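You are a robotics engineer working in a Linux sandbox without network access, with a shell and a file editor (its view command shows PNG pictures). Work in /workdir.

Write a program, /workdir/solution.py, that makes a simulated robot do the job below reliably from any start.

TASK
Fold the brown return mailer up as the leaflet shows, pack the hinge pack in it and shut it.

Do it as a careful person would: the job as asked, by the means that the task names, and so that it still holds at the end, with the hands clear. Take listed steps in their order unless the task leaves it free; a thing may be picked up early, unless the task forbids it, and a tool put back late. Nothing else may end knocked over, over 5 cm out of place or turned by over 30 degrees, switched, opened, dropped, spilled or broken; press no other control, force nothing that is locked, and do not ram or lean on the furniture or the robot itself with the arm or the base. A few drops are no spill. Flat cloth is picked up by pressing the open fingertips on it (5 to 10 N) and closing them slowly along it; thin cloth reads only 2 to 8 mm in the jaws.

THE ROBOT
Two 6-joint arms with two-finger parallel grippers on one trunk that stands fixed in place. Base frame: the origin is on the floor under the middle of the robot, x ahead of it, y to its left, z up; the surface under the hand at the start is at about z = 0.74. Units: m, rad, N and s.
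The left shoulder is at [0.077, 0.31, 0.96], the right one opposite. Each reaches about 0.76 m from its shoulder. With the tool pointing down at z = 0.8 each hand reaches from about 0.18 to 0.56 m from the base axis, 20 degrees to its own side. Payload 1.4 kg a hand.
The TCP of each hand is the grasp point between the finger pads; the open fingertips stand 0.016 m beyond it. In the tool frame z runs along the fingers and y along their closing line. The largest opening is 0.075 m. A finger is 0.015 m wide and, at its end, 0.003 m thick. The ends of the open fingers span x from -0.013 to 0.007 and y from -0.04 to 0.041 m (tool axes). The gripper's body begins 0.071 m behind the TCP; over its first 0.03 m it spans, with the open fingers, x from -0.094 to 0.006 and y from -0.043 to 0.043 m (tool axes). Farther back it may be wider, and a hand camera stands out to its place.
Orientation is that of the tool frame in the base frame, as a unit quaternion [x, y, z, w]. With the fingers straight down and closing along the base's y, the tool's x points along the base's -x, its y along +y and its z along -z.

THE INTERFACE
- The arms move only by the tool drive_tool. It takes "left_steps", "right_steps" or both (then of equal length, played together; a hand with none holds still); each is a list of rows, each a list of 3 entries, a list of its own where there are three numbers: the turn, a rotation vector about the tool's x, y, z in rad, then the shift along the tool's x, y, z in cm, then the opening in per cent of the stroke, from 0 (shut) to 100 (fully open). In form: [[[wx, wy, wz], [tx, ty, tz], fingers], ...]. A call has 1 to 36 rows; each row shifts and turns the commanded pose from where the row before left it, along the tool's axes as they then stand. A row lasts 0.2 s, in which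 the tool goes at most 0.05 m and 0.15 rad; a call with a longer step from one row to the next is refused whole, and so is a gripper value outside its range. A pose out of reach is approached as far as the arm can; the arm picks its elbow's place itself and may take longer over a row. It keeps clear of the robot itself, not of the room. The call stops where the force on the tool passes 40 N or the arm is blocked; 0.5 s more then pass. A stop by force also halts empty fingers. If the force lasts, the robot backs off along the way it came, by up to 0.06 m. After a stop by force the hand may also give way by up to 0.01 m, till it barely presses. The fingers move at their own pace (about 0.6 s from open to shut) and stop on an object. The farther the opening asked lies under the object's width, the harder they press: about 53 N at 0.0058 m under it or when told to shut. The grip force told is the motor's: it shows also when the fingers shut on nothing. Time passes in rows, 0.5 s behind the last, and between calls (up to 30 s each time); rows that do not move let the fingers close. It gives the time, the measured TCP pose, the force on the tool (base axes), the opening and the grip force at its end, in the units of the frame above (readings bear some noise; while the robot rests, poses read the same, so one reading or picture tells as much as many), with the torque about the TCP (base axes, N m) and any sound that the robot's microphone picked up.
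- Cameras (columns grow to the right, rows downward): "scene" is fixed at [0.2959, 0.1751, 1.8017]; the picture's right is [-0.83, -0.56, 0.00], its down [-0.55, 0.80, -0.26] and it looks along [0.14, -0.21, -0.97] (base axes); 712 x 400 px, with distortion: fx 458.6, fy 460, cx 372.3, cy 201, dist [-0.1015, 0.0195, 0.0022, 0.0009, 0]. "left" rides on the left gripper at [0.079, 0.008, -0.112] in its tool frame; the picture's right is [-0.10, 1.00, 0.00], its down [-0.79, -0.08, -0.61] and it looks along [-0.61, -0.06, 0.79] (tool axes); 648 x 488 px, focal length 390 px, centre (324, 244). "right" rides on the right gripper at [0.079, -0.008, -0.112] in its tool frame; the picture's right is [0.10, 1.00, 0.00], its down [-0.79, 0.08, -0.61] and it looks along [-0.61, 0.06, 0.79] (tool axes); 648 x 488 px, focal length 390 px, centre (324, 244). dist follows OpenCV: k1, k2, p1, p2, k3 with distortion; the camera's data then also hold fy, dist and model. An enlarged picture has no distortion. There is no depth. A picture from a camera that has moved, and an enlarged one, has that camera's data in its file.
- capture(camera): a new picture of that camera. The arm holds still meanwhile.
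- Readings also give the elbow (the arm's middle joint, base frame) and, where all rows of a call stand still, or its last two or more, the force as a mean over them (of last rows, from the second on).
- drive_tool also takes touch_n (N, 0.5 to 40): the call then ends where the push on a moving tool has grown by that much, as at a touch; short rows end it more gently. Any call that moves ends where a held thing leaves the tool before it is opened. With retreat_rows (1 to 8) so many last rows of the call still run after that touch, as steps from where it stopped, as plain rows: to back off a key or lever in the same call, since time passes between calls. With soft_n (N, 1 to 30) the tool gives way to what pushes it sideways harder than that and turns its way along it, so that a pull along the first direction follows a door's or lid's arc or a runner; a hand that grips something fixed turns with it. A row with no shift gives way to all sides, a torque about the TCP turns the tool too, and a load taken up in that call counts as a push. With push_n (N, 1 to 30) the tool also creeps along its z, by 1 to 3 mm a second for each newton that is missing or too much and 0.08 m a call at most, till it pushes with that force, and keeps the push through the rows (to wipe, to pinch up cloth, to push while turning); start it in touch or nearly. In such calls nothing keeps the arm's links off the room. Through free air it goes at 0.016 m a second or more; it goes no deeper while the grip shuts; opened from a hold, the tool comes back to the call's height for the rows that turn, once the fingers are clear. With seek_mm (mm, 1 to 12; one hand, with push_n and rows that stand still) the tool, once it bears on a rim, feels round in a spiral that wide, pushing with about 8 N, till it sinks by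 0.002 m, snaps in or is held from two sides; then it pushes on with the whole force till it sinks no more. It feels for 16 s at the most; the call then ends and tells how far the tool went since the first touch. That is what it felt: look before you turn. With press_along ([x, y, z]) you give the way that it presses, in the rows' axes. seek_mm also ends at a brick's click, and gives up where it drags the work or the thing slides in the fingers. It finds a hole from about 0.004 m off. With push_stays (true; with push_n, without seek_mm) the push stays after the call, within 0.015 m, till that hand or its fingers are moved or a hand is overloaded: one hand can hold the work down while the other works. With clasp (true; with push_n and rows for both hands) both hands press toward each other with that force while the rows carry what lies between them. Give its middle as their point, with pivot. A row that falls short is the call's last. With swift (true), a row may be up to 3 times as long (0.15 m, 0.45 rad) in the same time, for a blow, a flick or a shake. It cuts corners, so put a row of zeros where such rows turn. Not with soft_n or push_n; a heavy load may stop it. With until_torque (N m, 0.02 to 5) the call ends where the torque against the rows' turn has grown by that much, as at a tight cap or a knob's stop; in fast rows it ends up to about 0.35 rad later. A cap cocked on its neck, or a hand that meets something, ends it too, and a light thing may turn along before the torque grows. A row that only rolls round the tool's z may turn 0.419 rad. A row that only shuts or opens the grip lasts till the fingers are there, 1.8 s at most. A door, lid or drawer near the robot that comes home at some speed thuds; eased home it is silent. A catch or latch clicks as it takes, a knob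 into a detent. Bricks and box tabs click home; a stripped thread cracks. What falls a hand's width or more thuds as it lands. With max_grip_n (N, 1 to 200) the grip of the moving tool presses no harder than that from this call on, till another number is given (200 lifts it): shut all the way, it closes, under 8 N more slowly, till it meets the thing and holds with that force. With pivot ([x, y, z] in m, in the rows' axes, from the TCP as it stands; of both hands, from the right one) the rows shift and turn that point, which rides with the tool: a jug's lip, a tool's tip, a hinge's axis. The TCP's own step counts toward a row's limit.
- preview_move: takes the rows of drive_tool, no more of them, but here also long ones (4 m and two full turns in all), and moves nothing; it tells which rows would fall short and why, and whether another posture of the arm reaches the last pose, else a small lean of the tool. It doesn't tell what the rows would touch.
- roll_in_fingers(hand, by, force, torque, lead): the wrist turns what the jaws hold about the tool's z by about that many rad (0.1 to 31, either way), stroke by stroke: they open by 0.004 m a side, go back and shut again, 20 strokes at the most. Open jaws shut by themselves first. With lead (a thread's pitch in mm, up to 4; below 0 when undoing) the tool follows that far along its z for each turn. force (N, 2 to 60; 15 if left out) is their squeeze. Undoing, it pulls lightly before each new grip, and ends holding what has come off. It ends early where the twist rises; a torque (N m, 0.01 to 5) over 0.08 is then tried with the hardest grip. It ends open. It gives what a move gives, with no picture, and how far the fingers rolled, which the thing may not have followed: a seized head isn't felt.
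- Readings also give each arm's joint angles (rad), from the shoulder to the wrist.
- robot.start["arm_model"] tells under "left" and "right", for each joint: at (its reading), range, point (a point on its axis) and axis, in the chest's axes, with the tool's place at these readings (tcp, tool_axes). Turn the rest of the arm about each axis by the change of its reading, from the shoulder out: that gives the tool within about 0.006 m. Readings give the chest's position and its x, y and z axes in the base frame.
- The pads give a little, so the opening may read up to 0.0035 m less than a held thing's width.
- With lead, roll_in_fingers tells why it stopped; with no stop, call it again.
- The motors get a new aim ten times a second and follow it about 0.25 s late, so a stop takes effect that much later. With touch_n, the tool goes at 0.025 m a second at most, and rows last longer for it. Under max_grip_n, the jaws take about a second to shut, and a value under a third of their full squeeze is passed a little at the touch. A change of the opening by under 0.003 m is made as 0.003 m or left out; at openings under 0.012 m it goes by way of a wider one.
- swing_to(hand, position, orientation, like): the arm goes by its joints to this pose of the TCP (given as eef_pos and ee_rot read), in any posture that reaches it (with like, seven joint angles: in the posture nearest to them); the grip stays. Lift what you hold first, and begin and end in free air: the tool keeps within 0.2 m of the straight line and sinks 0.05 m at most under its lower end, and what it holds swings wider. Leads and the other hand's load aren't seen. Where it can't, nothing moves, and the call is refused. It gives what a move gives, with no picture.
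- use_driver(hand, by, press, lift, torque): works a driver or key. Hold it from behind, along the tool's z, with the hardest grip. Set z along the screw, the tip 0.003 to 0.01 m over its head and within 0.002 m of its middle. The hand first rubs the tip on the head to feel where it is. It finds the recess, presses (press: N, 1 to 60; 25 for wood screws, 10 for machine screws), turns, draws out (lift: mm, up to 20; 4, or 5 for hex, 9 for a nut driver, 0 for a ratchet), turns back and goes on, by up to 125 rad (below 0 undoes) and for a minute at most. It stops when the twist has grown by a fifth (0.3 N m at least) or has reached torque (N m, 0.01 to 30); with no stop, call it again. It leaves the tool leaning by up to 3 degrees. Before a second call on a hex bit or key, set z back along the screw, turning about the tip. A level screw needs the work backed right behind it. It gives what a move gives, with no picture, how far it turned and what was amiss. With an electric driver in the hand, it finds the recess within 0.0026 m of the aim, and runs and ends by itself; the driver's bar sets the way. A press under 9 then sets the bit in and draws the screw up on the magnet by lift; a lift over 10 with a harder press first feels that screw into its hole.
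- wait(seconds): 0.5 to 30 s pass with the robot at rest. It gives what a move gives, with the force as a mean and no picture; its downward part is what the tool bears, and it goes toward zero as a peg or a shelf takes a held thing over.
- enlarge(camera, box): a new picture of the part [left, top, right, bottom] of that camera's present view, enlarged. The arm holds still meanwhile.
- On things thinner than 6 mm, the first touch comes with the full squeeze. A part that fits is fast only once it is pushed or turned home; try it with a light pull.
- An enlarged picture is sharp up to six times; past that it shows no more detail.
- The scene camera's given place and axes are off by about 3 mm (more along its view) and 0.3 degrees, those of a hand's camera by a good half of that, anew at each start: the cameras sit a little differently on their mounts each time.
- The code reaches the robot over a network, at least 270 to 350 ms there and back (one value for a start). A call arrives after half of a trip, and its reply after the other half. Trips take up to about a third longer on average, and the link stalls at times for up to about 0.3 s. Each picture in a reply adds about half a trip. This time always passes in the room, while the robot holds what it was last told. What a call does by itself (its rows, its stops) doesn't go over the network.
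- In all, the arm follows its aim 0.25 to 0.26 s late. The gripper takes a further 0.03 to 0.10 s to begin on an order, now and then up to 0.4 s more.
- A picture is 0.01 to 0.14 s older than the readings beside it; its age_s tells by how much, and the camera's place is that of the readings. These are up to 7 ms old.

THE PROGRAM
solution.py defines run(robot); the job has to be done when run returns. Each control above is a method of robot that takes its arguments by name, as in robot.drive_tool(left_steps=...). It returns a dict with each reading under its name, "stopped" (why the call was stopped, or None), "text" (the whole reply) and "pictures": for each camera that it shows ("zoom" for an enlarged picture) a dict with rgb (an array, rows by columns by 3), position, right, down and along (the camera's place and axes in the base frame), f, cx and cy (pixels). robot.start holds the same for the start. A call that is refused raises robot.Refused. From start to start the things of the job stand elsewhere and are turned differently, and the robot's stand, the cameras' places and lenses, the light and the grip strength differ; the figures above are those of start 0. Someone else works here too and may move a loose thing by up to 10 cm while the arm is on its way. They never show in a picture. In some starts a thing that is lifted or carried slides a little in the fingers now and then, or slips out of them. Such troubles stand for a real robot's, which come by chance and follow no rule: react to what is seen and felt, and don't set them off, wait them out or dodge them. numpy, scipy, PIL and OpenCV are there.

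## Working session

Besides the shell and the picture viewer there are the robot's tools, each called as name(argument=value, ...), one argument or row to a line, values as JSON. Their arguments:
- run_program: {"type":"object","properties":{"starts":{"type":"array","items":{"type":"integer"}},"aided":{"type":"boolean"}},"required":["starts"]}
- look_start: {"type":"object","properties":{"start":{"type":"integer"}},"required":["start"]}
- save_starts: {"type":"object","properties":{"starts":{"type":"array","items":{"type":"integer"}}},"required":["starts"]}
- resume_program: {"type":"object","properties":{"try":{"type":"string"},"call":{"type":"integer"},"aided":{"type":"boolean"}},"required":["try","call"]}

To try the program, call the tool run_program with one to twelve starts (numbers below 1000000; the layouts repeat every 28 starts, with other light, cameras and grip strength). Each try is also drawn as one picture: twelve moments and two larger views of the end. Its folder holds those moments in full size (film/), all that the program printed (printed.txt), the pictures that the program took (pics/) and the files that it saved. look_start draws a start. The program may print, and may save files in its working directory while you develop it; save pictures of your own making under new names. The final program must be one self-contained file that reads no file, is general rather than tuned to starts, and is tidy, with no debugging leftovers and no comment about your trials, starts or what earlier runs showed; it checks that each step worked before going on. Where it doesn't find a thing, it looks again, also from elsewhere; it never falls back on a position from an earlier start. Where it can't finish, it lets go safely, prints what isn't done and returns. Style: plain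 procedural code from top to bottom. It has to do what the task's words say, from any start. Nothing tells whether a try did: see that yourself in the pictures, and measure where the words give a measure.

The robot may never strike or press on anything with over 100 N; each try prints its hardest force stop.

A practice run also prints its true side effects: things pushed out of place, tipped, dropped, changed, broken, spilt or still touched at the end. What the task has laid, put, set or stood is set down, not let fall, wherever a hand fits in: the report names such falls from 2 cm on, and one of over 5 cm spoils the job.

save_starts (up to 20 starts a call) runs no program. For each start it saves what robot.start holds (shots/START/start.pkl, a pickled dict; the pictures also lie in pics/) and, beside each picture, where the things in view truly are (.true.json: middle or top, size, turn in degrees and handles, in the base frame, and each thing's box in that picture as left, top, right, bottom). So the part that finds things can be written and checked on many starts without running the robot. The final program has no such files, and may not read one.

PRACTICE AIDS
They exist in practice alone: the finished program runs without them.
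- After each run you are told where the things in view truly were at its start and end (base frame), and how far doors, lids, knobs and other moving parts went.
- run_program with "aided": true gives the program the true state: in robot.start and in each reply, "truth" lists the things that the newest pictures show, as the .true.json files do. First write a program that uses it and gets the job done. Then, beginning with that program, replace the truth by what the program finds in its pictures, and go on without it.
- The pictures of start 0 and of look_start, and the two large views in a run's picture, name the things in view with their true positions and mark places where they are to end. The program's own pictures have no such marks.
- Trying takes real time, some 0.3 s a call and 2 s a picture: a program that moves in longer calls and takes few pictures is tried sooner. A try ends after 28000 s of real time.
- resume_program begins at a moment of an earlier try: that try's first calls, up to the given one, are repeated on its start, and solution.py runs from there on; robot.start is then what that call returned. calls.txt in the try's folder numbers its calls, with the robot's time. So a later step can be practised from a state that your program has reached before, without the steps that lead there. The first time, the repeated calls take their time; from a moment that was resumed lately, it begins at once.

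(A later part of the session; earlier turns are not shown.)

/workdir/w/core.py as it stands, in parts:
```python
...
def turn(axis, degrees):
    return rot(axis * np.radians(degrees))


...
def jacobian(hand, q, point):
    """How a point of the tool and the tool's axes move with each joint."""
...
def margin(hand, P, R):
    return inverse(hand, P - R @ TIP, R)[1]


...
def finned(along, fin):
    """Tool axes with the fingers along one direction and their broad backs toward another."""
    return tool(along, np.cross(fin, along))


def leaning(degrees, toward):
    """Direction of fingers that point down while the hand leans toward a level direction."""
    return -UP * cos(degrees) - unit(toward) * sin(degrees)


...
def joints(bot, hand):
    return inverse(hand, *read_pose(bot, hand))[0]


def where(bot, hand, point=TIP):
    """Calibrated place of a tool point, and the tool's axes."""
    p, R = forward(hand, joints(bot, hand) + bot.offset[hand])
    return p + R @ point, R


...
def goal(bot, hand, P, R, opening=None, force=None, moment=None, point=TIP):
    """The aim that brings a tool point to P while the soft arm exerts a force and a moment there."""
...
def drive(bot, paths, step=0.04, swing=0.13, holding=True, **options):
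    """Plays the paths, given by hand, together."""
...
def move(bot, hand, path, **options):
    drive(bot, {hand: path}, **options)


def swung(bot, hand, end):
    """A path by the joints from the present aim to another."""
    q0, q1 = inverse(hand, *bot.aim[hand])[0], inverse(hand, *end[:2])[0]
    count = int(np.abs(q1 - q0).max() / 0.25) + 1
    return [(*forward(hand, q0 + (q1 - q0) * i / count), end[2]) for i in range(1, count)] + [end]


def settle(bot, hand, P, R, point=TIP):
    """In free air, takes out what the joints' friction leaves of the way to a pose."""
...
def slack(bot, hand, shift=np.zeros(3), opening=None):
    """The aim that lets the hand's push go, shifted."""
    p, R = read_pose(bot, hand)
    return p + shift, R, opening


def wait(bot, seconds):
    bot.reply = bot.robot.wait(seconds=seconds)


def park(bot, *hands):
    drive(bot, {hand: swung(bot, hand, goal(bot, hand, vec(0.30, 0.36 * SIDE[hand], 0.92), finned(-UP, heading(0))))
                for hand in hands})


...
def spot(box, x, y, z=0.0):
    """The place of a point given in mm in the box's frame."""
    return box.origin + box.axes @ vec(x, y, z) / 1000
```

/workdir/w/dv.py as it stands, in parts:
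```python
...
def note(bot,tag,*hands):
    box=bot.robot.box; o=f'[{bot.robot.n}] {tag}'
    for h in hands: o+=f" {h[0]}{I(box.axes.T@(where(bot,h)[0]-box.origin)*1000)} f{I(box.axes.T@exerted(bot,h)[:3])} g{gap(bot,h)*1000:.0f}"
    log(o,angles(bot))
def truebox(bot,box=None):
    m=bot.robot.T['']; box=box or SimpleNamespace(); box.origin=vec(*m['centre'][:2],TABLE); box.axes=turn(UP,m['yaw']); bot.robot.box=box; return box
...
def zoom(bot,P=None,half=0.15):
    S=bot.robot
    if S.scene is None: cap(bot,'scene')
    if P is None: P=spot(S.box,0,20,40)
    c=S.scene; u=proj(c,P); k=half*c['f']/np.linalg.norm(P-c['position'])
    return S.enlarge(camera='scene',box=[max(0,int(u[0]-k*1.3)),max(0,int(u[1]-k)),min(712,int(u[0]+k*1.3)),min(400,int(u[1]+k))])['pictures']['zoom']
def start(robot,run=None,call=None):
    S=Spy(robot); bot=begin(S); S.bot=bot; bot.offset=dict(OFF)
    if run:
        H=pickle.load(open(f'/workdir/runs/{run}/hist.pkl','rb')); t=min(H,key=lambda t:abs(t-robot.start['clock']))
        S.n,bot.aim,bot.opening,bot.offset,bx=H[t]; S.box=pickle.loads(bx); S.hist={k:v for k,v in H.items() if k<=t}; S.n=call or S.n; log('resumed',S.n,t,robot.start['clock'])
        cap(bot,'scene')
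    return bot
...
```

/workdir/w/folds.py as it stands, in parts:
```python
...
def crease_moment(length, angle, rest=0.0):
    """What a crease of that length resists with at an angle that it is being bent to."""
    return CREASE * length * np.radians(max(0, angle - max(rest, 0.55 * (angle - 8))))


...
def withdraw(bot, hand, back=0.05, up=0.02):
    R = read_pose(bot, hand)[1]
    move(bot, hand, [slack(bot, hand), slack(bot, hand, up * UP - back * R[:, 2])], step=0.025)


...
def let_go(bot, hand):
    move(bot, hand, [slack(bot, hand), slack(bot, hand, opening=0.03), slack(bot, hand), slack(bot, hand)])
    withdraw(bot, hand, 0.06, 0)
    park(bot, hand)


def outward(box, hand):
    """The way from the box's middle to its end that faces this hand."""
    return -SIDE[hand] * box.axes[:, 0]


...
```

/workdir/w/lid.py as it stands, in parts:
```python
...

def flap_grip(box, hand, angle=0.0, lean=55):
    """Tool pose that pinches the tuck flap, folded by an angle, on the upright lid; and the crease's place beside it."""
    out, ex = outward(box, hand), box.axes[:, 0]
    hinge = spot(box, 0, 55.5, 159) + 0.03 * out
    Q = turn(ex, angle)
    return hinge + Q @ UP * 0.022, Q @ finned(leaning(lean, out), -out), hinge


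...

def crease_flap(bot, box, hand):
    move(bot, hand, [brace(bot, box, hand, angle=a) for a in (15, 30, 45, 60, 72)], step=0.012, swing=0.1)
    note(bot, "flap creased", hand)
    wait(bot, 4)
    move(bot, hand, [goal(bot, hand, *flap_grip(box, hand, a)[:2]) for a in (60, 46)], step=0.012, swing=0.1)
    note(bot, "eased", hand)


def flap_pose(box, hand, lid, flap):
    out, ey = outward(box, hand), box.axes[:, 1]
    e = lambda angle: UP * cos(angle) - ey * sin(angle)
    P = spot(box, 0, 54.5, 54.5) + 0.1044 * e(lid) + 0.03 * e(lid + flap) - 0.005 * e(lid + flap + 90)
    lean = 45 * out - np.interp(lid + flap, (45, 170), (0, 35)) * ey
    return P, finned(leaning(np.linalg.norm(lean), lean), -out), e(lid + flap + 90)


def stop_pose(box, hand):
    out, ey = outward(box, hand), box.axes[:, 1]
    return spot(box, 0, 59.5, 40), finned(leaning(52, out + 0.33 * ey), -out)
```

resume_program(
  try="053_start24",
  call=196,
  aided=true,
)

```text
start 24: the program ran to its end; ended at 543 s after 60 calls; force stops 0; side effects: none; picture: runs/054_start24/film.png
truly, at the start (base frame, m): brown return mailer middle [0.449, -0.07, 0.741], turned 175.0 degrees; hinge pack middle [0.574, 0.25, 0.753], turned -89.0 degrees; brown return mailer inside top [0.448, -0.074, 0.743], turned 175.0 degrees; brown return mailer right back ear middle [0.328, -0.138, 0.741], turned to 0.0 degrees (shut 90.0, open 0.0); brown return mailer right lid wing middle [0.333, -0.221, 0.741], turned to 0.0 degrees (shut 90.0, open 0.0); brown return mailer right wall top middle [0.3, -0.056, 0.741], turned to 0.0 degrees (shut 90.0, open 0.0); brown return mailer right outer wall middle [0.329, -0.059, 0.741], turned to -0.0 degrees (shut 90.0, open 0.0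); brown return mailer right inner wall middle [0.27, -0.053, 0.741], turned to 0.0 degrees (shut 90.0, open 0.0); brown return mailer back wall middle [0.441, -0.151, 0.741], turned to -0.0 degrees (shut 90.0, open 0.0); brown return mailer lid middle [0.434, -0.229, 0.741], turned to -0.0 degrees (shut 90.0, open 0.0); brown return mailer right front ear middle [0.343, 0.019, 0.741], turned to -0.0 degrees (shut 90.0, open 0.0); brown return mailer tuck flap middle [0.427, -0.304, 0.741], turned to -0.0 degrees (shut 90.0, open 0.0); brown return mailer front wall middle [0.456, 0.01, 0.741], turned to 0.0 degrees (shut 90.0, open 0.0); brown return mailer left lid wing middle [0.534, -0.24, 0.741], turned to 0.0 degrees (shut 90.0, open 0.0); brown return mailer left back ear middle [0.554, -0.16, 0.741], turned to 0.0 degrees (shut 90.0, open 0.0); brown return mailer left outer wall middle [0.568, -0.082, 0.741], turned to -0.0 degrees (shut 90.0, open 0.0)
truly, at the end (base frame, m): brown return mailer middle [0.401, 0.007, 0.741], turned -94.0 degrees; hinge pack middle [0.396, 0.007, 0.756], turned -95.0 degrees; brown return mailer inside top [0.405, 0.007, 0.743], turned -94.0 degrees; brown return mailer left wall top middle [0.407, 0.097, 0.795], turned to 81.0 degrees (shut 90.0, open 0.0); brown return mailer left front ear middle [0.377, 0.099, 0.767], turned to 89.5 degrees (shut 90.0, open 0.0); brown return mailer left lid wing middle [0.441, 0.082, 0.848], turned to 103.0 degrees (shut 90.0, open 0.0); brown return mailer right wall top middle [0.395, -0.083, 0.795], turned to 81.0 degrees (shut 90.0, open 0.0); brown return mailer right lid wing middle [0.43, -0.073, 0.848], turned to 102.7 degrees (shut 90.0, open 0.0); brown return mailer left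 outer wall middle [0.408, 0.1, 0.768], turned to 89.5 degrees (shut 90.0, open 0.0); brown return mailer left inner wall middle [0.407, 0.093, 0.77], turned to 98.2 degrees (shut 90.0, open 0.0); brown return mailer right front ear middle [0.364, -0.081, 0.767], turned to 89.5 degrees (shut 90.0, open 0.0); brown return mailer right outer wall middle [0.395, -0.086, 0.768], turned to 89.5 degrees (shut 90.0, open 0.0); brown return mailer right inner wall middle [0.395, -0.079, 0.77], turned to 98.1 degrees (shut 90.0, open 0.0); brown return mailer right back ear middle [0.425, -0.085, 0.767], turned to 89.5 degrees (shut 90.0, open 0.0); brown return mailer tuck flap middle [0.438, 0.004, 0.917], turned to 39.7 degrees (shut 90.0, open 0.0); brown return mailer front wall middle [0.347, 0.011, 0.768], turned to 89.6 degrees (shut 90.0, open 0.0)
truly, parts that move: brown return mailer right back ear turns from 90 (shut) to 0 (open) degrees: 0 at the start, -10 to 156.9 on the way, 89.5 at the end; brown return mailer right lid wing turns from 90 (shut) to 0 (open) degrees: 0 at the start, -0.4 to 172 on the way, 102.7 at the end; brown return mailer right wall top turns from 90 (shut) to 0 (open) degrees: 0 at the start, 0 to 81 on the way, 81 at the end; brown return mailer right outer wall turns from 90 (shut) to 0 (open) degrees: -0 at the start, -0 to 90.6 on the way, 89.5 at the end; brown return mailer right inner wall turns from 90 (shut) to 0 (open) degrees: 0 at the start, 0 to 107.1 on the way, 98.1 at the end; brown return mailer back wall turns from 90 (shut) to 0 (open) degrees: -0 at the start, -0 to 90.8 on the way, 89.7 at the end; brown return mailer lid turns from 90 (shut) to 0 (open) degrees: -0 at the start, -1 to 7.3 on the way, 1.5 at the end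; brown return mailer right front ear turns from 90 (shut) to 0 (open) degrees: -0 at the start, -0 to 165.8 on the way, 89.5 at the end
```

```bash
cd /workdir; w/L 400 | sed -E 's/ (L|R)(BE|FE|IW|OW|WT)=[0-9]+//g; s/ (B|F)=8[89]//g'
```

```text
resumed 196 408.1 408.4
grip 0.2 left 1 8 0 -92.99999999999999
[201] gripped l(-257 163 9) f(1 4 -0) g53 |399 3 741 y-93 t0
[202] lifted l(-256 152 90) f(0 2 3) g53 |399 3 741 y-93 t0
{'name': 'hinge pack', 'centre': [0.562, 0.25, 0.834], 'size': [0.1, 0.052, 0.026], 'yaw': -89.0, 'tilt': 2, 'foot_top_z': [0.82, 0.848]}
[204] over l(-1 -3 81) f(11 13 3) g53 |399 3 741 y-93 t0
{'name': 'hinge pack', 'centre': [0.394, 0.0, 0.821], 'size': [0.1, 0.052, 0.026], 'yaw': -93.0, 'tilt': 5, 'foot_top_z': [0.806, 0.837]}
[205] down l(-3 -3 17) f(15 16 -2) g53 |399 3 741 y-93 t0
{'name': 'hinge pack', 'centre': [0.395, 0.003, 0.758], 'size': [0.1, 0.052, 0.026], 'yaw': -94.0, 'tilt': 4, 'foot_top_z': [0.743, 0.772]}
[207] stowed |399 3 741 y-93 t0
{'name': 'hinge pack', 'centre': [0.395, 0.003, 0.756], 'size': [0.1, 0.052, 0.026], 'yaw': -94.0, 'tilt': 0, 'foot_top_z': [0.743, 0.769]}
[212] flap taken l(-30 57 179) f(2 12 3) g2 |400 3 741 y-93 t0
[213] behind the wing l(-32 55 177) f(-0 11 -6) g2 r(118 76 120) f(0 7 1) g0 |400 3 742 y-93 t0
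[214] wing 0 l(-32 55 176) f(0 10 -6) g2 r(119 60 120) f(-1 3 1) g0 |400 3 742 y-93 t0
[215] wing 25 l(-33 56 177) f(1 13 -6) g2 r(117 47 120) f(-3 -6 1) g0 B=90 RLW=20 |400 3 742 y-93 t0
[216] wing 50 l(-32 54 177) f(3 13 -6) g2 r(106 24 121) f(-2 4 0) g0 B=90 RLW=56 |400 4 742 y-93 t0
[217] wing 75 l(-30 53 178) f(4 12 -6) g2 r(88 17 124) f(-2 1 -0) g0 B=90 RLW=85 |400 4 742 y-93 t0
[218] wing 100 l(-29 51 178) f(6 5 -8) g2 r(75 26 130) f(-2 2 -1) g0 B=90 RLW=108 |400 4 742 y-93 t0
[219] wing 120 l(-28 47 178) f(6 2 -9) g2 r(67 33 134) f(-3 5 -3) g0 B=90 RLW=132 |400 4 741 y-93 t0
[220] wing 140 l(-29 41 177) f(6 -8 -12) g2 r(65 36 123) f(-2 4 -3) g0 B=90 Lid=5 RLW=148 Flap=-6 |400 4 741 y-93 t0
[221] wing 155 l(-29 38 177) f(5 -3 -10) g2 r(62 42 119) f(-3 6 -3) g0 B=90 Lid=6 RLW=172 Flap=-8 |400 3 741 y-93 t0
[222] wing 167 l(-30 36 176) f(4 -6 -11) g2 r(57 41 111) f(-1 9 -2) g0 B=90 Lid=7 RLW=172 Flap=-9 |400 3 741 y-93 t0
[223] wing 167 l(-30 36 176) f(4 -6 -11) g2 r(57 41 111) f(-2 8 -0) g0 B=90 Lid=7 RLW=172 Flap=-9 |400 3 741 y-93 t0
[226] wing done l(-33 51 177) f(1 2 -9) g2 r(159 20 136) f(6 14 3) g0 B=91 RLW=103 |400 3 741 y-93 t0
[234] flap taken r(31 56 178) f(-0 7 1) g2 B=90 F=90 RLW=103 |400 3 741 y-93 t0
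[235] behind the wing r(32 53 175) f(-1 10 -6) g2 l(-118 78 119) f(-1 12 3) g0 B=90 RLW=103 |400 3 741 y-93 t0
[236] wing 0 r(32 53 175) f(-1 10 -6) g2 l(-119 61 119) f(0 5 2) g0 B=90 RLW=103 |400 3 741 y-93 t0
[237] wing 25 r(33 55 176) f(-2 10 -6) g2 l(-117 43 119) f(2 3 2) g0 B=90 LLW=16 RLW=103 |399 3 741 y-93 t0
[238] wing 50 r(32 54 176) f(-3 11 -6) g2 l(-108 28 120) f(4 -1 1) g0 B=90 LLW=45 RLW=103 |399 3 741 y-93 t0
[239] wing 75 r(30 54 176) f(-4 6 -7) g2 l(-90 19 124) f(5 1 1) g0 B=90 F=90 LLW=83 RLW=103 |399 3 742 y-93 t0
[240] wing 100 r(29 52 177) f(-6 3 -7) g2 l(-72 23 132) f(5 1 -0) g0 B=90 F=90 LLW=117 RLW=103 |399 3 742 y-93 t0
[241] wing 120 r(28 47 177) f(-6 -3 -9) g2 l(-67 30 132) f(5 5 -1) g0 B=90 F=90 LLW=143 RLW=103 |399 5 741 y-93 t0
[242] wing 140 r(27 40 176) f(-6 3 -7) g2 l(-64 37 127) f(6 6 -4) g0 B=90 F=90 LLW=172 Lid=4 RLW=103 Flap=-6 |399 5 741 y-93 t0
[243] wing 155 r(28 38 175) f(-5 1 -8) g2 l(-59 37 117) f(4 8 -4) g0 B=90 F=90 LLW=172 Lid=5 RLW=103 Flap=-7 |399 6 741 y-94 t0
[244] wing 167 r(28 38 175) f(-3 -3 -8) g3 l(-59 41 110) f(4 9 -1) g0 B=90 F=90 LLW=172 Lid=6 RLW=103 Flap=-7 |401 7 742 y-95 t0
[245] wing 167 r(28 38 175) f(-3 -3 -8) g3 l(-59 41 110) f(5 10 0) g0 B=90 F=90 LLW=172 Lid=6 RLW=103 Flap=-7 |401 7 741 y-95 t0
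[248] wing done r(30 51 176) f(0 6 -7) g2 l(-163 21 135) f(4 -1 1) g0 B=91 LLW=103 RLW=103 |400 6 741 y-94 t0
[250] flap creased r(32 35 159) f(-0 1 -12) g2 B=90 F=90 LLW=103 Lid=3 RLW=103 Flap=71 |400 6 744 y-94 t2
[252] eased r(29 38 172) f(2 1 1) g2 B=90 F=90 LLW=103 RLW=103 Flap=44 |401 7 742 y-94 t0
[256] free LLW=103 RLW=103 Flap=40 |401 7 741 y-94 t0
```

```bash
cd /workdir/w; cat >> lid.py <<'E'


def flap_push(lid, flap):
    """What a fingertip on the flap has to exert, across it and along it, to hold both creases."""
    across = crease_moment(0.156, flap, 32) / 0.03
    return across, (crease_moment(0.166, lid) - across * (0.1044 * cos(flap) + 0.03)) / (0.1044 * sin(flap))


def shut_lid(bot, box, hand):
    stop, ex, ey = OTHER[hand], box.axes[:, 0], box.axes[:, 1]
    P, R, way = flap_pose(box, hand, 0, 40)
    move(bot, hand, swung(bot, hand, goal(bot, hand, P - 0.03 * way + 0.02 * UP, R, 0)) + [goal(bot, hand, P - 0.014 * way, R)], step=0.03)
    settle(bot, hand, P - 0.014 * way, R)
    extra, behind = np.zeros(3), None
    for lid, flap in ((0, 42), (12, 48), (26, 54), (40, 62), (48, 76), (52, 92), (54, 106), (56, 116), (60, 118), (66, 116), (71, 112)):
        P, R, way = flap_pose(box, hand, lid, flap)
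        across, along = flap_push(lid, flap)
        push = way * across + np.cross(way, ex) * along
        paths = {hand: [goal(bot, hand, P, R, None, push + extra)]}
        if behind:
            paths[stop] = [goal(bot, stop, *behind, None, -ey * max(1, push @ ey))]
        drive(bot, paths, step=0.012, swing=0.1)
        J = jacobian(hand, joints(bot, hand), TIP)[:3]
        miss = P - where(bot, hand)[0]
        extra = extra + 0.9 * np.linalg.solve(J / STIFFNESS @ J.T + 0.001 * np.eye(3), miss)
        extra *= min(1, 8 / np.linalg.norm(extra))
        note(bot, f"{lid} {flap} miss {I(box.axes.T @ miss * 1000)} p{I(box.axes.T @ push)}", *paths)
        if lid == 40:
            P, R = behind = stop_pose(box, stop)
            move(bot, stop, swung(bot, stop, goal(bot, stop, P - 0.12 * R[:, 2] + 0.01 * ey, R, 0)) + [goal(bot, stop, P + 0.01 * ey, R), goal(bot, stop, P, R)], step=0.03)
            settle(bot, stop, P, R)
    zoom(bot)
    drive(bot, {hand: [slack(bot, hand, -0.02 * ey), slack(bot, hand, -0.025 * ey + 0.05 * UP)], stop: [slack(bot, stop)]}, step=0.012)
    note(bot, "tucked", hand)
    withdraw(bot, stop, 0.1, 0.01)
    park(bot, stop)
    R = finned(leaning(25, outward(box, hand)), -outward(box, hand))
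    move(bot, hand, [goal(bot, hand, spot(box, 0, -30, 110), R)])
    for z in (80, 66, 60, 56):
        move(bot, hand, [goal(bot, hand, spot(box, 0, -30, z), R, None, -UP * np.interp(z, (56, 80), (12, 6)))], step=0.008)
        note(bot, f"press {z}", hand)
    withdraw(bot, hand, 0.02, 0.05)
    park(bot, hand)
    note(bot, "shut")
E
cd ..; tail -2 runs/054_start24/calls.txt; cat > solution.py <<'E'
import sys; sys.path.insert(0,'/workdir/w')
from lid import *; import dv
def run(robot):
  bot=dv.start(robot,'054_start24',256)
  try:
    box=truebox(bot); shut_lid(bot,box,'right'); wait(bot,20); note(bot,'later'); zoom(bot)
  except Trouble as e: log('TROUBLE',e); note(bot,'end','left','right'); zoom(bot)
E
```

```text
255 542.2 s drive_tool
256 542.6 s enlarge
```

resume_program(
  try="054_start24",
  call=256,
  aided=true,
)

```text
start 24: the program ran to its end; ended at 556 s after 9 calls; force stops 0; side effects: mailer flap is still touched; picture: runs/055_start24/film.png
truly, at the start (base frame, m): brown return mailer middle [0.449, -0.07, 0.741], turned 175.0 degrees; hinge pack middle [0.574, 0.25, 0.753], turned -89.0 degrees; brown return mailer inside top [0.448, -0.074, 0.743], turned 175.0 degrees; brown return mailer right back ear middle [0.328, -0.138, 0.741], turned to 0.0 degrees (shut 90.0, open 0.0); brown return mailer right lid wing middle [0.333, -0.221, 0.741], turned to 0.0 degrees (shut 90.0, open 0.0); brown return mailer right wall top middle [0.3, -0.056, 0.741], turned to 0.0 degrees (shut 90.0, open 0.0); brown return mailer right outer wall middle [0.329, -0.059, 0.741], turned to -0.0 degrees (shut 90.0, open 0.0); brown return mailer right inner wall middle [0.27, -0.053, 0.741], turned to 0.0 degrees (shut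 90.0, open 0.0); brown return mailer back wall middle [0.441, -0.151, 0.741], turned to -0.0 degrees (shut 90.0, open 0.0); brown return mailer lid middle [0.434, -0.229, 0.741], turned to -0.0 degrees (shut 90.0, open 0.0); brown return mailer right front ear middle [0.343, 0.019, 0.741], turned to -0.0 degrees (shut 90.0, open 0.0); brown return mailer tuck flap middle [0.427, -0.304, 0.741], turned to -0.0 degrees (shut 90.0, open 0.0); brown return mailer front wall middle [0.456, 0.01, 0.741], turned to 0.0 degrees (shut 90.0, open 0.0); brown return mailer left lid wing middle [0.534, -0.24, 0.741], turned to 0.0 degrees (shut 90.0, open 0.0); brown return mailer left back ear middle [0.554, -0.16, 0.741], turned to 0.0 degrees (shut 90.0, open 0.0); brown return mailer left outer wall middle [0.568, -0.082, 0.741], turned to -0.0 degrees (shut 90.0, open 0.0)
truly, at the end (base frame, m): brown return mailer middle [0.38, 0.015, 0.741], turned -97.0 degrees; hinge pack middle [0.376, 0.015, 0.756], turned -98.0 degrees; brown return mailer tuck flap middle [0.361, 0.018, 0.894], turned to 42.7 degrees (shut 90.0, open 0.0); brown return mailer lid middle [0.408, 0.012, 0.841], turned to 27.0 degrees (shut 90.0, open 0.0); brown return mailer right lid wing middle [0.381, -0.063, 0.833], turned to 102.6 degrees (shut 90.0, open 0.0); brown return mailer left lid wing middle [0.4, 0.091, 0.833], turned to 102.9 degrees (shut 90.0, open 0.0); brown return mailer right wall top middle [0.369, -0.074, 0.795], turned to 81.1 degrees (shut 90.0, open 0.0); brown return mailer front wall middle [0.326, 0.022, 0.768], turned to 89.6 degrees (shut 90.0, open 0.0); brown return mailer back wall middle [0.433, 0.009, 0.768], turned to 91.5 degrees (shut 90.0, open 0.0);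 brown return mailer left wall top middle [0.391, 0.105, 0.795], turned to 81.0 degrees (shut 90.0, open 0.0); brown return mailer right outer wall middle [0.369, -0.078, 0.768], turned to 89.5 degrees (shut 90.0, open 0.0); brown return mailer left inner wall middle [0.391, 0.101, 0.77], turned to 98.2 degrees (shut 90.0, open 0.0); brown return mailer left outer wall middle [0.392, 0.108, 0.768], turned to 89.5 degrees (shut 90.0, open 0.0); brown return mailer left front ear middle [0.361, 0.108, 0.767], turned to 89.5 degrees (shut 90.0, open 0.0)
truly, parts that move: brown return mailer right back ear turns from 90 (shut) to 0 (open) degrees: 0 at the start, 0 to 0 on the way, 0 at the end; brown return mailer right lid wing turns from 90 (shut) to 0 (open) degrees: 0 at the start, -0.4 to 172 on the way, 102.6 at the end; brown return mailer right wall top turns from 90 (shut) to 0 (open) degrees: 0 at the start, 0 to 81.1 on the way, 81.1 at the end; brown return mailer right outer wall turns from 90 (shut) to 0 (open) degrees: -0 at the start, -0 to 89.5 on the way, 89.5 at the end; brown return mailer right inner wall turns from 90 (shut) to 0 (open) degrees: 0 at the start, 0 to 98.2 on the way, 98.1 at the end; brown return mailer back wall turns from 90 (shut) to 0 (open) degrees: -0 at the start, -0 to 91.5 on the way, 91.5 at the end; brown return mailer lid turns from 90 (shut) to 0 (open) degrees: -0 at the start, -1 to 27 on the way, 27 at the end; brown return mailer right front ear turns from 90 (shut) to 0 (open) degrees: -0 at the start, -0 to 89.5 on the way, 89.5 at the end
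```

```bash
cd /workdir; w/L 400 | sed -E 's/ (L|R)(BE|FE|IW|OW|WT)=[0-9]+//g; s/ (B|F)=(8[89]|90)//g'
```

```text
resumed 256 542.2 542.6
[261] 0 42 miss (-8 -2 13) p(-0 1 -5) r(8 40 171) f(1 -2 -2) g0 LLW=103 Lid=4 RLW=103 Flap=43 |401 7 741 y-94 t0
[262] 12 48 miss (-6 -5 9) p(0 2 -6) r(6 14 167) f(0 -0 -1) g0 B=91 LLW=103 Lid=8 RLW=103 Flap=42 |387 10 741 y-97 t0
[263] 26 54 miss (-0 -17 -6) p(0 3 -6) r(0 -3 164) f(1 -1 -2) g0 B=92 LLW=103 Lid=13 RLW=103 Flap=42 |380 15 742 y-97 t0
[264] 40 62 miss (5 -20 -17) p(0 6 -6) r(-5 -23 150) f(0 0 -2) g0 B=92 LLW=103 Lid=27 RLW=103 Flap=43 |380 15 741 y-97 t0
TROUBLE the left hand can't reach [0.506 0.09  0.854] [ 0.21  1.36  0.24  1.76  0.68 -1.37] -0.23
[264] end l(-344 -127 179) f(0 3 1) g0 r(-5 -23 150) f(0 0 -2) g0 B=92 LLW=103 Lid=27 RLW=103 Flap=43 |380 15 741 y-97 t0
```

```bash
cd /workdir/w; cat > t.py <<'E'
from lid import *; from clear import *
A={'front':89,'back':89,'wingR':100,'wingL':100}
for n in 'LR': A.update({'outer'+n:90,'top'+n:81,'inner'+n:98,'fear'+n:90,'bear'+n:90})
def fg(box,hand,l,f,lean=55):
    P,R,H=flap_grip(box,hand,f,lean); Q=turn(box.axes[:,0],l); C=spot(box,0,54.5,54.5); return C+Q@(P-C),Q@R
h='right'
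for X,Y,yaw in ((0.40,0,-90),(0.44,0,-90),(0.48,0,-90),(0.40,0.08,-90),(0.44,0.08,-90),(0.44,0.08,-70),(0.44,0.0,-60),(0.44,0.0,-120),(0.48,0.1,-90)):
  box=SimpleNamespace(origin=vec(X,Y,TABLE),axes=turn(UP,yaw)); o=[]
  for l in (0,20,35,50):
    ok=[f for f in range(0,120,2) if margin(h,*fg(box,h,l,f))>0.1]; o.append((l,min(ok),max(ok)) if ok else None)
  print(X,Y,yaw,o)
E
python3 t.py
```

```text
0.4 0 -90 [(0, 0, 76), (20, 0, 52), (35, 0, 34), (50, 0, 14)]
0.44 0 -90 [(0, 0, 80), (20, 0, 56), (35, 0, 36), (50, 0, 16)]
0.48 0 -90 [(0, 0, 84), (20, 0, 60), (35, 0, 40), (50, 0, 20)]
0.4 0.08 -90 [(0, 0, 80), (20, 0, 56), (35, 0, 38), (50, 0, 18)]
0.44 0.08 -90 [(0, 0, 84), (20, 0, 60), (35, 0, 42), (50, 0, 22)]
0.44 0.08 -70 [(0, 10, 90), (20, 0, 64), (35, 0, 46), (50, 0, 26)]
0.44 0.0 -60 [(0, 16, 88), (20, 0, 66), (35, 0, 48), (50, 0, 32)]
0.44 0.0 -120 [(0, 0, 78), (20, 0, 58), (35, 0, 40), (50, 0, 22)]
0.48 0.1 -90 [(0, 0, 92), (20, 0, 66), (35, 0, 46), (50, 0, 28)]
```

```bash
cd /workdir/w; python3 - <<'E'
s=open('lid.py').read()
s=s.replace('''def flap_grip(box, hand, angle=0.0, lean=55):''','''def flap_grip(box, hand, flap=0.0, lid=0.0):''')
s=s.replace('''    hinge = spot(box, 0, 55.5, 159) + 0.03 * out
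    Q = turn(ex, angle)
    return hinge + Q @ UP * 0.022, Q @ finned(leaning(lean, out), -out), hinge''','''    hinge = spot(box, 0, 55, 54.5) + 0.03 * out + turn(ex, lid) @ UP * 0.1044
    Q = turn(ex, lid + flap)
    return hinge + Q @ UP * 0.022, Q @ finned(leaning(55, out), -out), hinge''')
a=s.index("def crease_flap"); b=s.index("def flap_pose")
s=s[:a]+'''def crease_lid(bot, box, hand):
    """Bends first the lid's crease and then the flap's with the pinching hand."""
    ex, ey, _ = box.axes.T

    def bent(lid, flap, load=1.0):
        P, R, hinge = flap_grip(box, hand, flap, lid)
        moment = crease_moment(0.156, flap)
        force = turn(ex, lid) @ (-ey * (crease_moment(0.166, lid, 18 * (flap > 8)) - moment) / 0.1044 - 7 * UP)
        return goal(bot, hand, hinge, R, None, force * load, ex * moment * load, TIP + R.T @ (hinge - P))

    move(bot, hand, [bent(lid, 5) for lid in (10, 20, 30, 40, 52, 52, 52)], step=0.012, swing=0.1)
    note(bot, "lid creased", hand)
    move(bot, hand, [bent(*angles) for angles in ((40, 15), (28, 30), (18, 45), (10, 60), (10, 60), (10, 60))], step=0.012, swing=0.1)
    note(bot, "flap creased", hand)
    move(bot, hand, [bent(*angles, 0.3) for angles in ((16, 48), (22, 38))], step=0.012, swing=0.1)
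    note(bot, "eased", hand)


'''+s[b:]
s=s.replace("leaning(52, out + 0.33 * ey)","leaning(54, out + 0.28 * ey)")
s=s.replace("crease_moment(0.166, lid) - across","crease_moment(0.166, lid, 26) - across")
s=s.replace("P, R, way = flap_pose(box, hand, 0, 40)","P, R, way = flap_pose(box, hand, 22, 38)")
s=s.replace("((0, 42), (12, 48), (26, 54), (40, 62), (48, 76),","((30, 42), (38, 50), (44, 62), (48, 76),").replace("if lid == 40:","if lid == 44:")
s=s.replace("goal(bot, stop, P - 0.12 * R[:, 2] + 0.01 * ey, R, 0)","goal(bot, stop, P + 0.11 * outward(box, stop) + 0.03 * UP + 0.012 * ey, R, 0)")
s=s.replace("extra = extra + 0.9 * np.linalg.solve(J / STIFFNESS @ J.T + 0.001 * np.eye(3), miss)","extra = extra + 0.7 * np.linalg.solve(J / STIFFNESS @ J.T + 0.001 * np.eye(3), miss)")
s=s.replace("withdraw(bot, stop, 0.1, 0.01)","move(bot, stop, [slack(bot, stop, 0.012 * ey), slack(bot, stop, 0.012 * ey + 0.11 * outward(box, stop) + 0.03 * UP)])")
open('lid.py','w').write(s)
E
cd ..; sed -n '247,250p' runs/054_start24/calls.txt; cat > solution.py <<'E'
import sys; sys.path.insert(0,'/workdir/w')
from lid import *; import dv
def run(robot):
  bot=dv.start(robot,'054_start24',249)
  try:
    box=truebox(bot); crease_lid(bot,box,'right'); let_go(bot,'right'); truebox(bot,box); note(bot,'free')
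    shut_lid(bot,box,'right'); wait(bot,20); note(bot,'later'); zoom(bot)
  except Trouble as e: log('TROUBLE',e); note(bot,'end','left','right'); zoom(bot)
E
```

```text
247 516.1 s drive_tool
248 517.3 s drive_tool
249 521.8 s drive_tool
250 525.7 s drive_tool
```

resume_program(
  try="054_start24",
  call=249,
  aided=true,
)

```text
start 24: the program ran to its end; ended at 550 s after 14 calls; force stops 0; side effects: mailer flap is still touched; picture: runs/056_start24/film.png
truly, at the start (base frame, m): brown return mailer middle [0.449, -0.07, 0.741], turned 175.0 degrees; hinge pack middle [0.574, 0.25, 0.753], turned -89.0 degrees; brown return mailer inside top [0.448, -0.074, 0.743], turned 175.0 degrees; brown return mailer right back ear middle [0.328, -0.138, 0.741], turned to 0.0 degrees (shut 90.0, open 0.0); brown return mailer right lid wing middle [0.333, -0.221, 0.741], turned to 0.0 degrees (shut 90.0, open 0.0); brown return mailer right wall top middle [0.3, -0.056, 0.741], turned to 0.0 degrees (shut 90.0, open 0.0); brown return mailer right outer wall middle [0.329, -0.059, 0.741], turned to -0.0 degrees (shut 90.0, open 0.0); brown return mailer right inner wall middle [0.27, -0.053, 0.741], turned to 0.0 degrees (shut 90.0, open 0.0); brown return mailer back wall middle [0.441, -0.151, 0.741], turned to -0.0 degrees (shut 90.0, open 0.0); brown return mailer lid middle [0.434, -0.229, 0.741], turned to -0.0 degrees (shut 90.0, open 0.0); brown return mailer right front ear middle [0.343, 0.019, 0.741], turned to -0.0 degrees (shut 90.0, open 0.0); brown return mailer tuck flap middle [0.427, -0.304, 0.741], turned to -0.0 degrees (shut 90.0, open 0.0); brown return mailer front wall middle [0.456, 0.01, 0.741], turned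 to 0.0 degrees (shut 90.0, open 0.0); brown return mailer left lid wing middle [0.534, -0.24, 0.741], turned to 0.0 degrees (shut 90.0, open 0.0); brown return mailer left back ear middle [0.554, -0.16, 0.741], turned to 0.0 degrees (shut 90.0, open 0.0); brown return mailer left outer wall middle [0.568, -0.082, 0.741], turned to -0.0 degrees (shut 90.0, open 0.0)
truly, at the end (base frame, m): brown return mailer middle [0.46, -0.007, 0.741], turned -95.0 degrees; hinge pack middle [0.453, -0.006, 0.756], turned -95.0 degrees; brown return mailer inside top [0.464, -0.008, 0.743], turned -95.0 degrees; brown return mailer tuck flap middle [0.414, -0.004, 0.876], turned to 1.4 degrees (shut 90.0, open 0.0); brown return mailer lid middle [0.472, -0.008, 0.828], turned to 48.5 degrees (shut 90.0, open 0.0); brown return mailer right lid wing middle [0.453, -0.085, 0.815], turned to 102.6 degrees (shut 90.0, open 0.0); brown return mailer front wall middle [0.406, -0.003, 0.768], turned to 89.6 degrees (shut 90.0, open 0.0); brown return mailer right wall top middle [0.452, -0.097, 0.795], turned to 81.1 degrees (shut 90.0, open 0.0); brown return mailer left lid wing middle [0.466, 0.07, 0.815], turned to 102.8 degrees (shut 90.0, open 0.0); brown return mailer right inner wall middle [0.452, -0.093, 0.77], turned to 98.1 degrees (shut 90.0, open 0.0); brown return mailer right outer wall middle [0.452, -0.101, 0.768], turned to 89.5 degrees (shut 90.0, open 0.0); brown return mailer left wall top middle [0.467, 0.082, 0.795], turned to 81.0 degrees (shut 90.0, open 0.0); brown return mailer back wall middle [0.513, -0.012, 0.768], turned to 91.4 degrees (shut 90.0, open 0.0); brown return mailer left inner wall middle [0.467, 0.079, 0.77], turned to 98.2 degrees (shut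 90.0, open 0.0); brown return mailer left front ear middle [0.437, 0.085, 0.767], turned to 89.5 degrees (shut 90.0, open 0.0); brown return mailer left outer wall middle [0.468, 0.086, 0.768], turned to 89.5 degrees (shut 90.0, open 0.0)
truly, parts that move: brown return mailer right back ear turns from 90 (shut) to 0 (open) degrees: 0 at the start, 0 to 0 on the way, 0 at the end; brown return mailer right lid wing turns from 90 (shut) to 0 (open) degrees: 0 at the start, -0.4 to 172 on the way, 102.6 at the end; brown return mailer right wall top turns from 90 (shut) to 0 (open) degrees: 0 at the start, 0 to 81.1 on the way, 81.1 at the end; brown return mailer right outer wall turns from 90 (shut) to 0 (open) degrees: -0 at the start, -0 to 89.5 on the way, 89.5 at the end; brown return mailer right inner wall turns from 90 (shut) to 0 (open) degrees: 0 at the start, 0 to 98.2 on the way, 98.1 at the end; brown return mailer back wall turns from 90 (shut) to 0 (open) degrees: -0 at the start, -0 to 91.4 on the way, 91.4 at the end; brown return mailer lid turns from 90 (shut) to 0 (open) degrees: -0 at the start, -1 to 54.2 on the way, 48.5 at the end; brown return mailer right front ear turns from 90 (shut) to 0 (open) degrees: -0 at the start, -0 to -0 on the way, -0 at the end
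```

```bash
cd /workdir; w/L 400 | sed -E 's/ (L|R)(BE|FE|IW|OW|WT)=[0-9]+//g; s/ (B|F)=(8[89]|90)//g'
```

```text
resumed 249 521.8 521.8
[251] lid creased r(35 -41 123) f(4 -0 -5) g2 B=91 LLW=103 Lid=54 RLW=103 |409 5 741 y-96 t0
[252] flap creased r(44 8 126) f(-1 4 -6) g2 B=91 LLW=103 Lid=54 RLW=103 Flap=7 |458 -12 745 y-94 t2
[253] eased r(40 -3 148) f(-1 1 -1) g2 B=91 LLW=103 Lid=40 RLW=103 Flap=4 |459 -8 754 y-95 t12
[256] free LLW=103 Lid=28 RLW=103 |459 -7 741 y-95 t0
[260] 30 42 miss (-8 -11 10) p(0 2 -3) r(8 -14 149) f(1 -1 0) g0 B=91 LLW=103 Lid=36 RLW=103 |459 -7 741 y-95 t0
[261] 38 50 miss (-8 -14 5) p(-0 4 -5) r(8 -26 138) f(2 -4 -1) g0 B=91 LLW=103 Lid=44 RLW=103 |459 -7 742 y-95 t0
[262] 44 62 miss (-7 -18 -2) p(-0 7 -6) r(7 -30 128) f(3 -5 -2) g0 B=91 LLW=103 Lid=48 RLW=103 |460 -7 742 y-95 t0
TROUBLE the left hand can't reach [0.54  0.096 0.81 ] [ 0.17  1.46  0.24  1.69  0.65 -1.44] -0.35
[262] end l(-351 -192 180) f(1 3 1) g0 r(7 -30 128) f(3 -5 -2) g0 B=91 LLW=103 Lid=48 RLW=103 |460 -7 742 y-95 t0
```

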